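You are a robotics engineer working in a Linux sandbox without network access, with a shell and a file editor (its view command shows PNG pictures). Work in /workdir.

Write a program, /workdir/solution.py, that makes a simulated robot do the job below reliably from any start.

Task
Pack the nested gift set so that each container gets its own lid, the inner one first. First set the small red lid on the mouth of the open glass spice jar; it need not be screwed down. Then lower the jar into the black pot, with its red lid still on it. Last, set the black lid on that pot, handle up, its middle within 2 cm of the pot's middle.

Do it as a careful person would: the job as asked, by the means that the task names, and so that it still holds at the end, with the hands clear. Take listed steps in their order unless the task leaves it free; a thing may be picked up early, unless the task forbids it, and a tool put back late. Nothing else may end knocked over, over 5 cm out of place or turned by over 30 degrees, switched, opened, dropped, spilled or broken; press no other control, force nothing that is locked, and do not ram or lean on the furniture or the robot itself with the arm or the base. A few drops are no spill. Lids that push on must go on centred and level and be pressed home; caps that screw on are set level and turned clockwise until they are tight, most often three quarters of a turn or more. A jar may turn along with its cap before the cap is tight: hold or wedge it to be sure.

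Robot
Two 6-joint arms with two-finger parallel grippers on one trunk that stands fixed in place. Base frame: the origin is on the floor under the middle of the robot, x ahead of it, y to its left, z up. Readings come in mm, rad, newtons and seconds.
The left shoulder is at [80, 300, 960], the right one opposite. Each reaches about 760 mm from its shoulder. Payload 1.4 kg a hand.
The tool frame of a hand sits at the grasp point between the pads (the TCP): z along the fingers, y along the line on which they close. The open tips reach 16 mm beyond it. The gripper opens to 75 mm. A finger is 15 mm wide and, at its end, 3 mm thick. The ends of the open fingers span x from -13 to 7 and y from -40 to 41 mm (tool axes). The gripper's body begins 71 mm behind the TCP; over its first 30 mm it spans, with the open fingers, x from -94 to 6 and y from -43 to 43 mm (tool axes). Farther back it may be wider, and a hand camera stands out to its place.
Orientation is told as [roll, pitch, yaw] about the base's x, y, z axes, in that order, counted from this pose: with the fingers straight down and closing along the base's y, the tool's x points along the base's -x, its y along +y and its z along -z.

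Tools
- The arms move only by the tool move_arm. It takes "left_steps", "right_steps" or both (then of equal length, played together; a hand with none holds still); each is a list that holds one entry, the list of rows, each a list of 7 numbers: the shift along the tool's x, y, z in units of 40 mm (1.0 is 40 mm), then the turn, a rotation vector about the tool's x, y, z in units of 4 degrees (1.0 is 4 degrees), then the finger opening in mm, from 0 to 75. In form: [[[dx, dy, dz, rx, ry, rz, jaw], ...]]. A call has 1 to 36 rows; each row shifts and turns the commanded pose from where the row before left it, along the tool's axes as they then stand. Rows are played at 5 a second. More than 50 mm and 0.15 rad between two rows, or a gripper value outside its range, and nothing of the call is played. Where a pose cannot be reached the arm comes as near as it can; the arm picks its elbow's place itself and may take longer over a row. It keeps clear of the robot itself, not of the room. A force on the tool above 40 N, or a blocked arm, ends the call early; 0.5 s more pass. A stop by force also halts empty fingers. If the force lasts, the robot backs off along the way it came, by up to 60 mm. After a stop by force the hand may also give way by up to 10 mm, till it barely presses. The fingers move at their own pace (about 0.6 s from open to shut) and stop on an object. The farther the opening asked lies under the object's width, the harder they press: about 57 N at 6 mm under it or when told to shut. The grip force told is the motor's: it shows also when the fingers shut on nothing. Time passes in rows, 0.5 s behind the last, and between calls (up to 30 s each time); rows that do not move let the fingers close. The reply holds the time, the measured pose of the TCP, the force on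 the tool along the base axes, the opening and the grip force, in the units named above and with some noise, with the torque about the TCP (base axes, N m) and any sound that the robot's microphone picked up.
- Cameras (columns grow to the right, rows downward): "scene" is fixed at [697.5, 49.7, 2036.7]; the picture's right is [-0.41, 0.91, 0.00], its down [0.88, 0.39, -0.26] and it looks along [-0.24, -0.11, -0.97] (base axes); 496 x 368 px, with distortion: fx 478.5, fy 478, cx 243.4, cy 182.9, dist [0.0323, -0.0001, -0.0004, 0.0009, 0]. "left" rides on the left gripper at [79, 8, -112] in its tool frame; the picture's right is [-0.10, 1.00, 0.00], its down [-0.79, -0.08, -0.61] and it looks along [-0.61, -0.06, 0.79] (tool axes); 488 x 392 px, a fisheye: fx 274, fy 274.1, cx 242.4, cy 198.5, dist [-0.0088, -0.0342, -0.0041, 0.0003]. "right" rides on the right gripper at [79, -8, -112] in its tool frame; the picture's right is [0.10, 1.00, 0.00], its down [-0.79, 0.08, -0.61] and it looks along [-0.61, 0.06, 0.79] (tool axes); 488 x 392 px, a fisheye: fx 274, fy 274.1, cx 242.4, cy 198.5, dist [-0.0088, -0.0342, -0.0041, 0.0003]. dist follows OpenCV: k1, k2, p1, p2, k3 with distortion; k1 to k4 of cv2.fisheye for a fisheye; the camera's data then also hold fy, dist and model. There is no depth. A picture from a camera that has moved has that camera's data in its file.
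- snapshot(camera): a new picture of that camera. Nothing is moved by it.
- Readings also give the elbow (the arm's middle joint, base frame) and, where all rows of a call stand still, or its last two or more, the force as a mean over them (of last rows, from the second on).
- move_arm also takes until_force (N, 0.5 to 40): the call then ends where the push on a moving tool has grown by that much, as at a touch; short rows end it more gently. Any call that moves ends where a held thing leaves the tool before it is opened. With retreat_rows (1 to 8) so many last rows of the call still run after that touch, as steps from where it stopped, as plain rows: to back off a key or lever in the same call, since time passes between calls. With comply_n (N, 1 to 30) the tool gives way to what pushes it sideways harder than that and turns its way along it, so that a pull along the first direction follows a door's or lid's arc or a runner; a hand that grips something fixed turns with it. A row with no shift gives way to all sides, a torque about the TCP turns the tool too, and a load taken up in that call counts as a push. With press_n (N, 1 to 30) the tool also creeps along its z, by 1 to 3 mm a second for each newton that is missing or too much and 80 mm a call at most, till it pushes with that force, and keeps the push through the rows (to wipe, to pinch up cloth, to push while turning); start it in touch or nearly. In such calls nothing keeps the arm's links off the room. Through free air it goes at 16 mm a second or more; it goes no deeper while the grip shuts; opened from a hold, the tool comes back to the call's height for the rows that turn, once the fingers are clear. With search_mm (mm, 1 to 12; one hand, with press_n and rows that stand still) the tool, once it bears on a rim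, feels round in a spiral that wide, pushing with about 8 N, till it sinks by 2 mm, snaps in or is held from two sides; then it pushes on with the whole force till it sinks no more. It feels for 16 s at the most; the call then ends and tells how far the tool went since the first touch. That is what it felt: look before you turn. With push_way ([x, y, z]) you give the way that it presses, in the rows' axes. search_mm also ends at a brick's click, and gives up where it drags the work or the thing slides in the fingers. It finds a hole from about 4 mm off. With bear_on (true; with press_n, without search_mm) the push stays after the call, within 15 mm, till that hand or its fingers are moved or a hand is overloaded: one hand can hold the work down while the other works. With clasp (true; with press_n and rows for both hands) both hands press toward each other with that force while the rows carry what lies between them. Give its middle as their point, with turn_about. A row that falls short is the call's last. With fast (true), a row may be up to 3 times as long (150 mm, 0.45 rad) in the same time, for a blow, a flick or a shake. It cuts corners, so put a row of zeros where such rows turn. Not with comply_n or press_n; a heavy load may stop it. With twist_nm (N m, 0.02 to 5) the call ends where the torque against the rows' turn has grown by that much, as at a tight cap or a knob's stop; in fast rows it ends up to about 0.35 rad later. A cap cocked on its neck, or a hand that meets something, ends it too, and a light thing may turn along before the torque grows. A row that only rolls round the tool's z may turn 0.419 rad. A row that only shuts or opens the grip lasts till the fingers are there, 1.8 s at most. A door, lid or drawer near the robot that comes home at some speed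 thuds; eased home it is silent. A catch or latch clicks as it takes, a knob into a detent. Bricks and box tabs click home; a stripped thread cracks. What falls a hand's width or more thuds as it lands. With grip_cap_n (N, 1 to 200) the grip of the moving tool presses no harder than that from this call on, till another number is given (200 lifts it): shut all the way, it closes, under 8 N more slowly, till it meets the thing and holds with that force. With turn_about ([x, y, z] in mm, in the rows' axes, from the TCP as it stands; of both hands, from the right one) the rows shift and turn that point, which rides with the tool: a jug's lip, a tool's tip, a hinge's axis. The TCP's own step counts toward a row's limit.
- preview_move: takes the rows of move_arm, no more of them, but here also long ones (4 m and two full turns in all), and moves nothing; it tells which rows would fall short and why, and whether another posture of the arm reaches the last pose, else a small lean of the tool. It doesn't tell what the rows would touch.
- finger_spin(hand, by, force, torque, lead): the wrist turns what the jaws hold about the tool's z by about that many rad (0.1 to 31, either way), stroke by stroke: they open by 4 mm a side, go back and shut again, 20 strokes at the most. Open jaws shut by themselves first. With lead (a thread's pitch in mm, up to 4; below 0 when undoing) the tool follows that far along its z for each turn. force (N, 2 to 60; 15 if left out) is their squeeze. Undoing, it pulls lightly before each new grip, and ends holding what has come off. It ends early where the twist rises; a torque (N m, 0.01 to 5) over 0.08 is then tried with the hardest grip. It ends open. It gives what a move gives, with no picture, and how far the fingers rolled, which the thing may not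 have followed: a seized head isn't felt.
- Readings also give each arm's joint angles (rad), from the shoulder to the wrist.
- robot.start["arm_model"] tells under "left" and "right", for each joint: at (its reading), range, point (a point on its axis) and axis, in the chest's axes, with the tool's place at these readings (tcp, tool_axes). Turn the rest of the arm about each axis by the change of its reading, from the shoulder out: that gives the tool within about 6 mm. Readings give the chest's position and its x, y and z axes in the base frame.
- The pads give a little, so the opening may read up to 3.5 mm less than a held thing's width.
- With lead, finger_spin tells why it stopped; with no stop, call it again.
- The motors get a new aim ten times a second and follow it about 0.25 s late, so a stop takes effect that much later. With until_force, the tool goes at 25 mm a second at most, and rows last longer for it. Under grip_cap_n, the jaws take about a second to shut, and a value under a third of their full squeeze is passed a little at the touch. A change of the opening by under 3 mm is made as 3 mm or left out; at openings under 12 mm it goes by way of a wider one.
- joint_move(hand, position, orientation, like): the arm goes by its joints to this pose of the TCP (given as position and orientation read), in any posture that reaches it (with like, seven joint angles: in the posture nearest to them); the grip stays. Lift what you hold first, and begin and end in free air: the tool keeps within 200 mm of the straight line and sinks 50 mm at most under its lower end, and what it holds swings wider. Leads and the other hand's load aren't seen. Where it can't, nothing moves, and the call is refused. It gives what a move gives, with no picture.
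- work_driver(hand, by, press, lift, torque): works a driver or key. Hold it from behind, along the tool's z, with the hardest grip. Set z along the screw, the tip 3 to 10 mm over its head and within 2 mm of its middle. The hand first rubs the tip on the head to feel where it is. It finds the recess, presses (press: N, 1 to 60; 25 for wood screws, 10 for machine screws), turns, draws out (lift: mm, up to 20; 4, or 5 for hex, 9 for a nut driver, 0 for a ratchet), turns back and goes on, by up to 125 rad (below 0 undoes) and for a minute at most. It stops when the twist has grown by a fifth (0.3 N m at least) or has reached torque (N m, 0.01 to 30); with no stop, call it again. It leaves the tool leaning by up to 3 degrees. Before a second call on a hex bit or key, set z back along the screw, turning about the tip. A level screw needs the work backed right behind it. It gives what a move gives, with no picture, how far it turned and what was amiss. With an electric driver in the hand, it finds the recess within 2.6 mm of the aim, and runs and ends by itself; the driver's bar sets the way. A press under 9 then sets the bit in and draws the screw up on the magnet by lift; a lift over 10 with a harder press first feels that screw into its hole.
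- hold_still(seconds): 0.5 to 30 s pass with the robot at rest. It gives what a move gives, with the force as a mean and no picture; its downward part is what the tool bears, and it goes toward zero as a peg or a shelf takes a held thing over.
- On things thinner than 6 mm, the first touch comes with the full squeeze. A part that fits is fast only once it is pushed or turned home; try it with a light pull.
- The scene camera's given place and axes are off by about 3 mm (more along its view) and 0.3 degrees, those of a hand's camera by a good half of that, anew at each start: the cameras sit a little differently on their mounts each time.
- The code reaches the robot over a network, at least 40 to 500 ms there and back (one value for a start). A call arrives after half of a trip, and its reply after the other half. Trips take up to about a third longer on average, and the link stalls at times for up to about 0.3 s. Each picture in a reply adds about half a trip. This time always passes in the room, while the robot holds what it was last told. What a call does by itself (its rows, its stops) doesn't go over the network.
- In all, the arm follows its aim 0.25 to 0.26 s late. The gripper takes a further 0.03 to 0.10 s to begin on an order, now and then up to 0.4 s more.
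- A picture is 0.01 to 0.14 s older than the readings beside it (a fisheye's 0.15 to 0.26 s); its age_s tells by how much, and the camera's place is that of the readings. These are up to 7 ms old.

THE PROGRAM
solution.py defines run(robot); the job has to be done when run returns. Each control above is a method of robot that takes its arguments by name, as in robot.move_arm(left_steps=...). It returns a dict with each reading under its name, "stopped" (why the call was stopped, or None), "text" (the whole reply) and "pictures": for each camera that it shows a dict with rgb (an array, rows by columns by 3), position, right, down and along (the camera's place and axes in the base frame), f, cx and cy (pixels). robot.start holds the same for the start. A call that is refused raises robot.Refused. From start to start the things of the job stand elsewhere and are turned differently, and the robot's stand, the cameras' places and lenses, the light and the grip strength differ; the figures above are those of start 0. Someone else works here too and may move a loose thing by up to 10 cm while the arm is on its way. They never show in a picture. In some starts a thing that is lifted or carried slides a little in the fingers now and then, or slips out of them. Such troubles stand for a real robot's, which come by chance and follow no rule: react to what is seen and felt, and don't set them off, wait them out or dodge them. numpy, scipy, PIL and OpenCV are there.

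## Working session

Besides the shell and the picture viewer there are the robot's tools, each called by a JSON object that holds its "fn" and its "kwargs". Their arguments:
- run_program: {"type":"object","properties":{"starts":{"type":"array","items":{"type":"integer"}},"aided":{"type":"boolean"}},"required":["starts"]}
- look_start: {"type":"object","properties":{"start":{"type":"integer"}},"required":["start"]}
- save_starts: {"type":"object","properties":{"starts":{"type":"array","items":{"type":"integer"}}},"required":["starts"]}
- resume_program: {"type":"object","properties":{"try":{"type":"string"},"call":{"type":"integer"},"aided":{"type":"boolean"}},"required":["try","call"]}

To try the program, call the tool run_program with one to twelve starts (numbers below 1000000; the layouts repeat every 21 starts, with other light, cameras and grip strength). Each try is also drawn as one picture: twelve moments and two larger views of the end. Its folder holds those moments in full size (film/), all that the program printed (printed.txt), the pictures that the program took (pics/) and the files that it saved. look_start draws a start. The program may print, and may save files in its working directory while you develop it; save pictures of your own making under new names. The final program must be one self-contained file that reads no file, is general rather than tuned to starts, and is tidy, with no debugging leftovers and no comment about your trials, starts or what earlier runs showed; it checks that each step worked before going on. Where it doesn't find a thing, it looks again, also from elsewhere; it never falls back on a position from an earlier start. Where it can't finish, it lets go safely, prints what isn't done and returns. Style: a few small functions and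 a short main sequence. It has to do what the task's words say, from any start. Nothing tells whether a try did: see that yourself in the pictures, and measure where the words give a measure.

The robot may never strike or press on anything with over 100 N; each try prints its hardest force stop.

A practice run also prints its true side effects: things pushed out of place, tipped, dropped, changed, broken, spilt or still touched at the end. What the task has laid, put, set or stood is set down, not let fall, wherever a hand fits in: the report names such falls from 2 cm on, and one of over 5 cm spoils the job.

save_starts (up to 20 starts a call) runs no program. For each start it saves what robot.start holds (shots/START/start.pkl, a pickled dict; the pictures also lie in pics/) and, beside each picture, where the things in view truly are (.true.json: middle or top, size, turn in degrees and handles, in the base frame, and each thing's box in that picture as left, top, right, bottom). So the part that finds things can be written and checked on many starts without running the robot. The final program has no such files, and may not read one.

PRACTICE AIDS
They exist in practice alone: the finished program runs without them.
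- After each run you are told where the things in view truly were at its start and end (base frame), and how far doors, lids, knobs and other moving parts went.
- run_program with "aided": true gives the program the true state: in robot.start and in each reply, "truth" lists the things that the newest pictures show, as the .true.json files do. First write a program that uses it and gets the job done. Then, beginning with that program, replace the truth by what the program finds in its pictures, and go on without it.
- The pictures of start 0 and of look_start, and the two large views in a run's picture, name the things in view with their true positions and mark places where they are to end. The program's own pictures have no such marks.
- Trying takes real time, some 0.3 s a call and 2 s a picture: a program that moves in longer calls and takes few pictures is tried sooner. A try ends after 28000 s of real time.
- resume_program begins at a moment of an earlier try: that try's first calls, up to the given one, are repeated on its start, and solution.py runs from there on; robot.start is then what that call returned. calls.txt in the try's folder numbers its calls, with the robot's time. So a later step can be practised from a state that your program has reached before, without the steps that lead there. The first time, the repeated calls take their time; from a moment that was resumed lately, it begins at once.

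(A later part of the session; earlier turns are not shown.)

View /tmp/a.png

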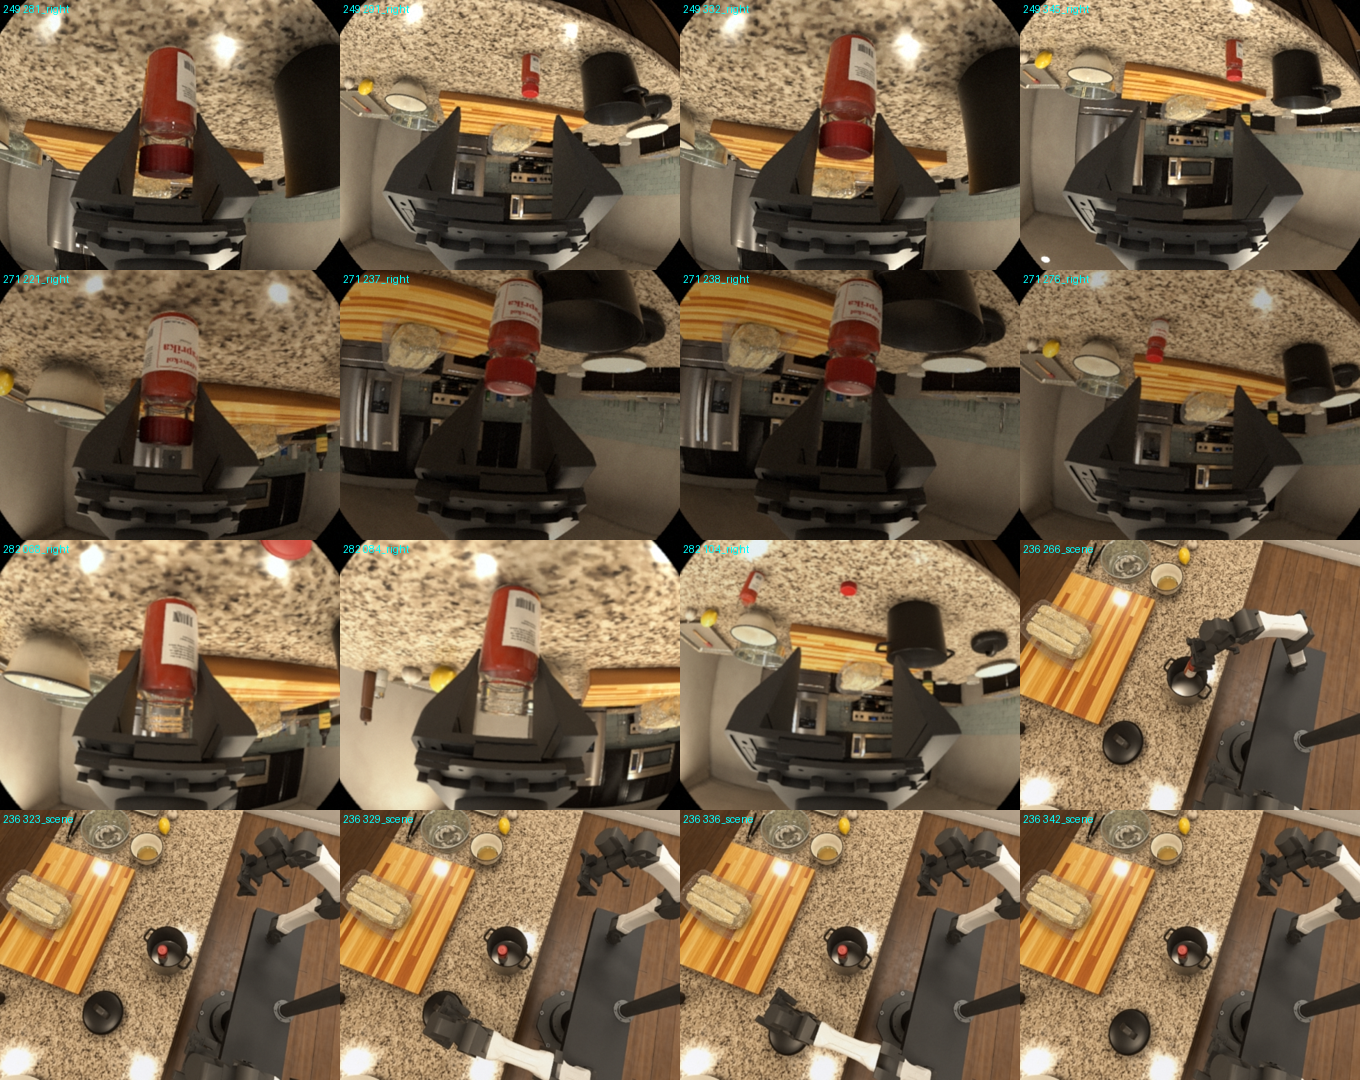

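```bash
cd /workdir && grep -n -i -E "open\(|pickle|truth|trial|debug|TODO|imwrite|\.save|sleep" solution.py; grep -n "print(" solution.py; grep -n "^import\|^from" solution.py; awk 'length>120' solution.py | wc -l; for d in runs/051_* runs/052_*; do cmp -s solution.py $d/solution.py || echo differs $d; done; cat runs/051_*/printed.txt runs/052_*/printed.txt | sort | uniq -c
```

```text
894:            print(f"Trouble: {trouble}.")
896:    print("Not done:", ", ".join(GOALS[cell.reached:]))
6:from collections import namedtuple
7:from contextlib import suppress
9:import cv2
10:import numpy as np
11:from scipy.ndimage import map_coordinates
12:from scipy.optimize import least_squares
13:from scipy.spatial.transform import Rotation as Rot
0
      1 Trouble: the black lid isn't where it was.
      1 Trouble: the jar doesn't get down onto the counter.
      2 Trouble: the jar has slipped.
      1 Trouble: the left arm stopped short (stopped in row 1 (left hand): the held thing left the tool; the commanded pose is now the measured one).
      1 Trouble: the left arm stopped short (stopped in row 3 (left hand): the held thing left the tool; the commanded pose is now the measured one).
      1 Trouble: the left arm stopped short (stopped in row 6 (left hand): the held thing left the tool; the commanded pose is now the measured one).
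      1 Trouble: the red lid doesn't go on the jar.
      1 Trouble: the right arm stopped short (stopped in row 18 (right hand): the held thing left the tool; the commanded pose is now the measured one).
```

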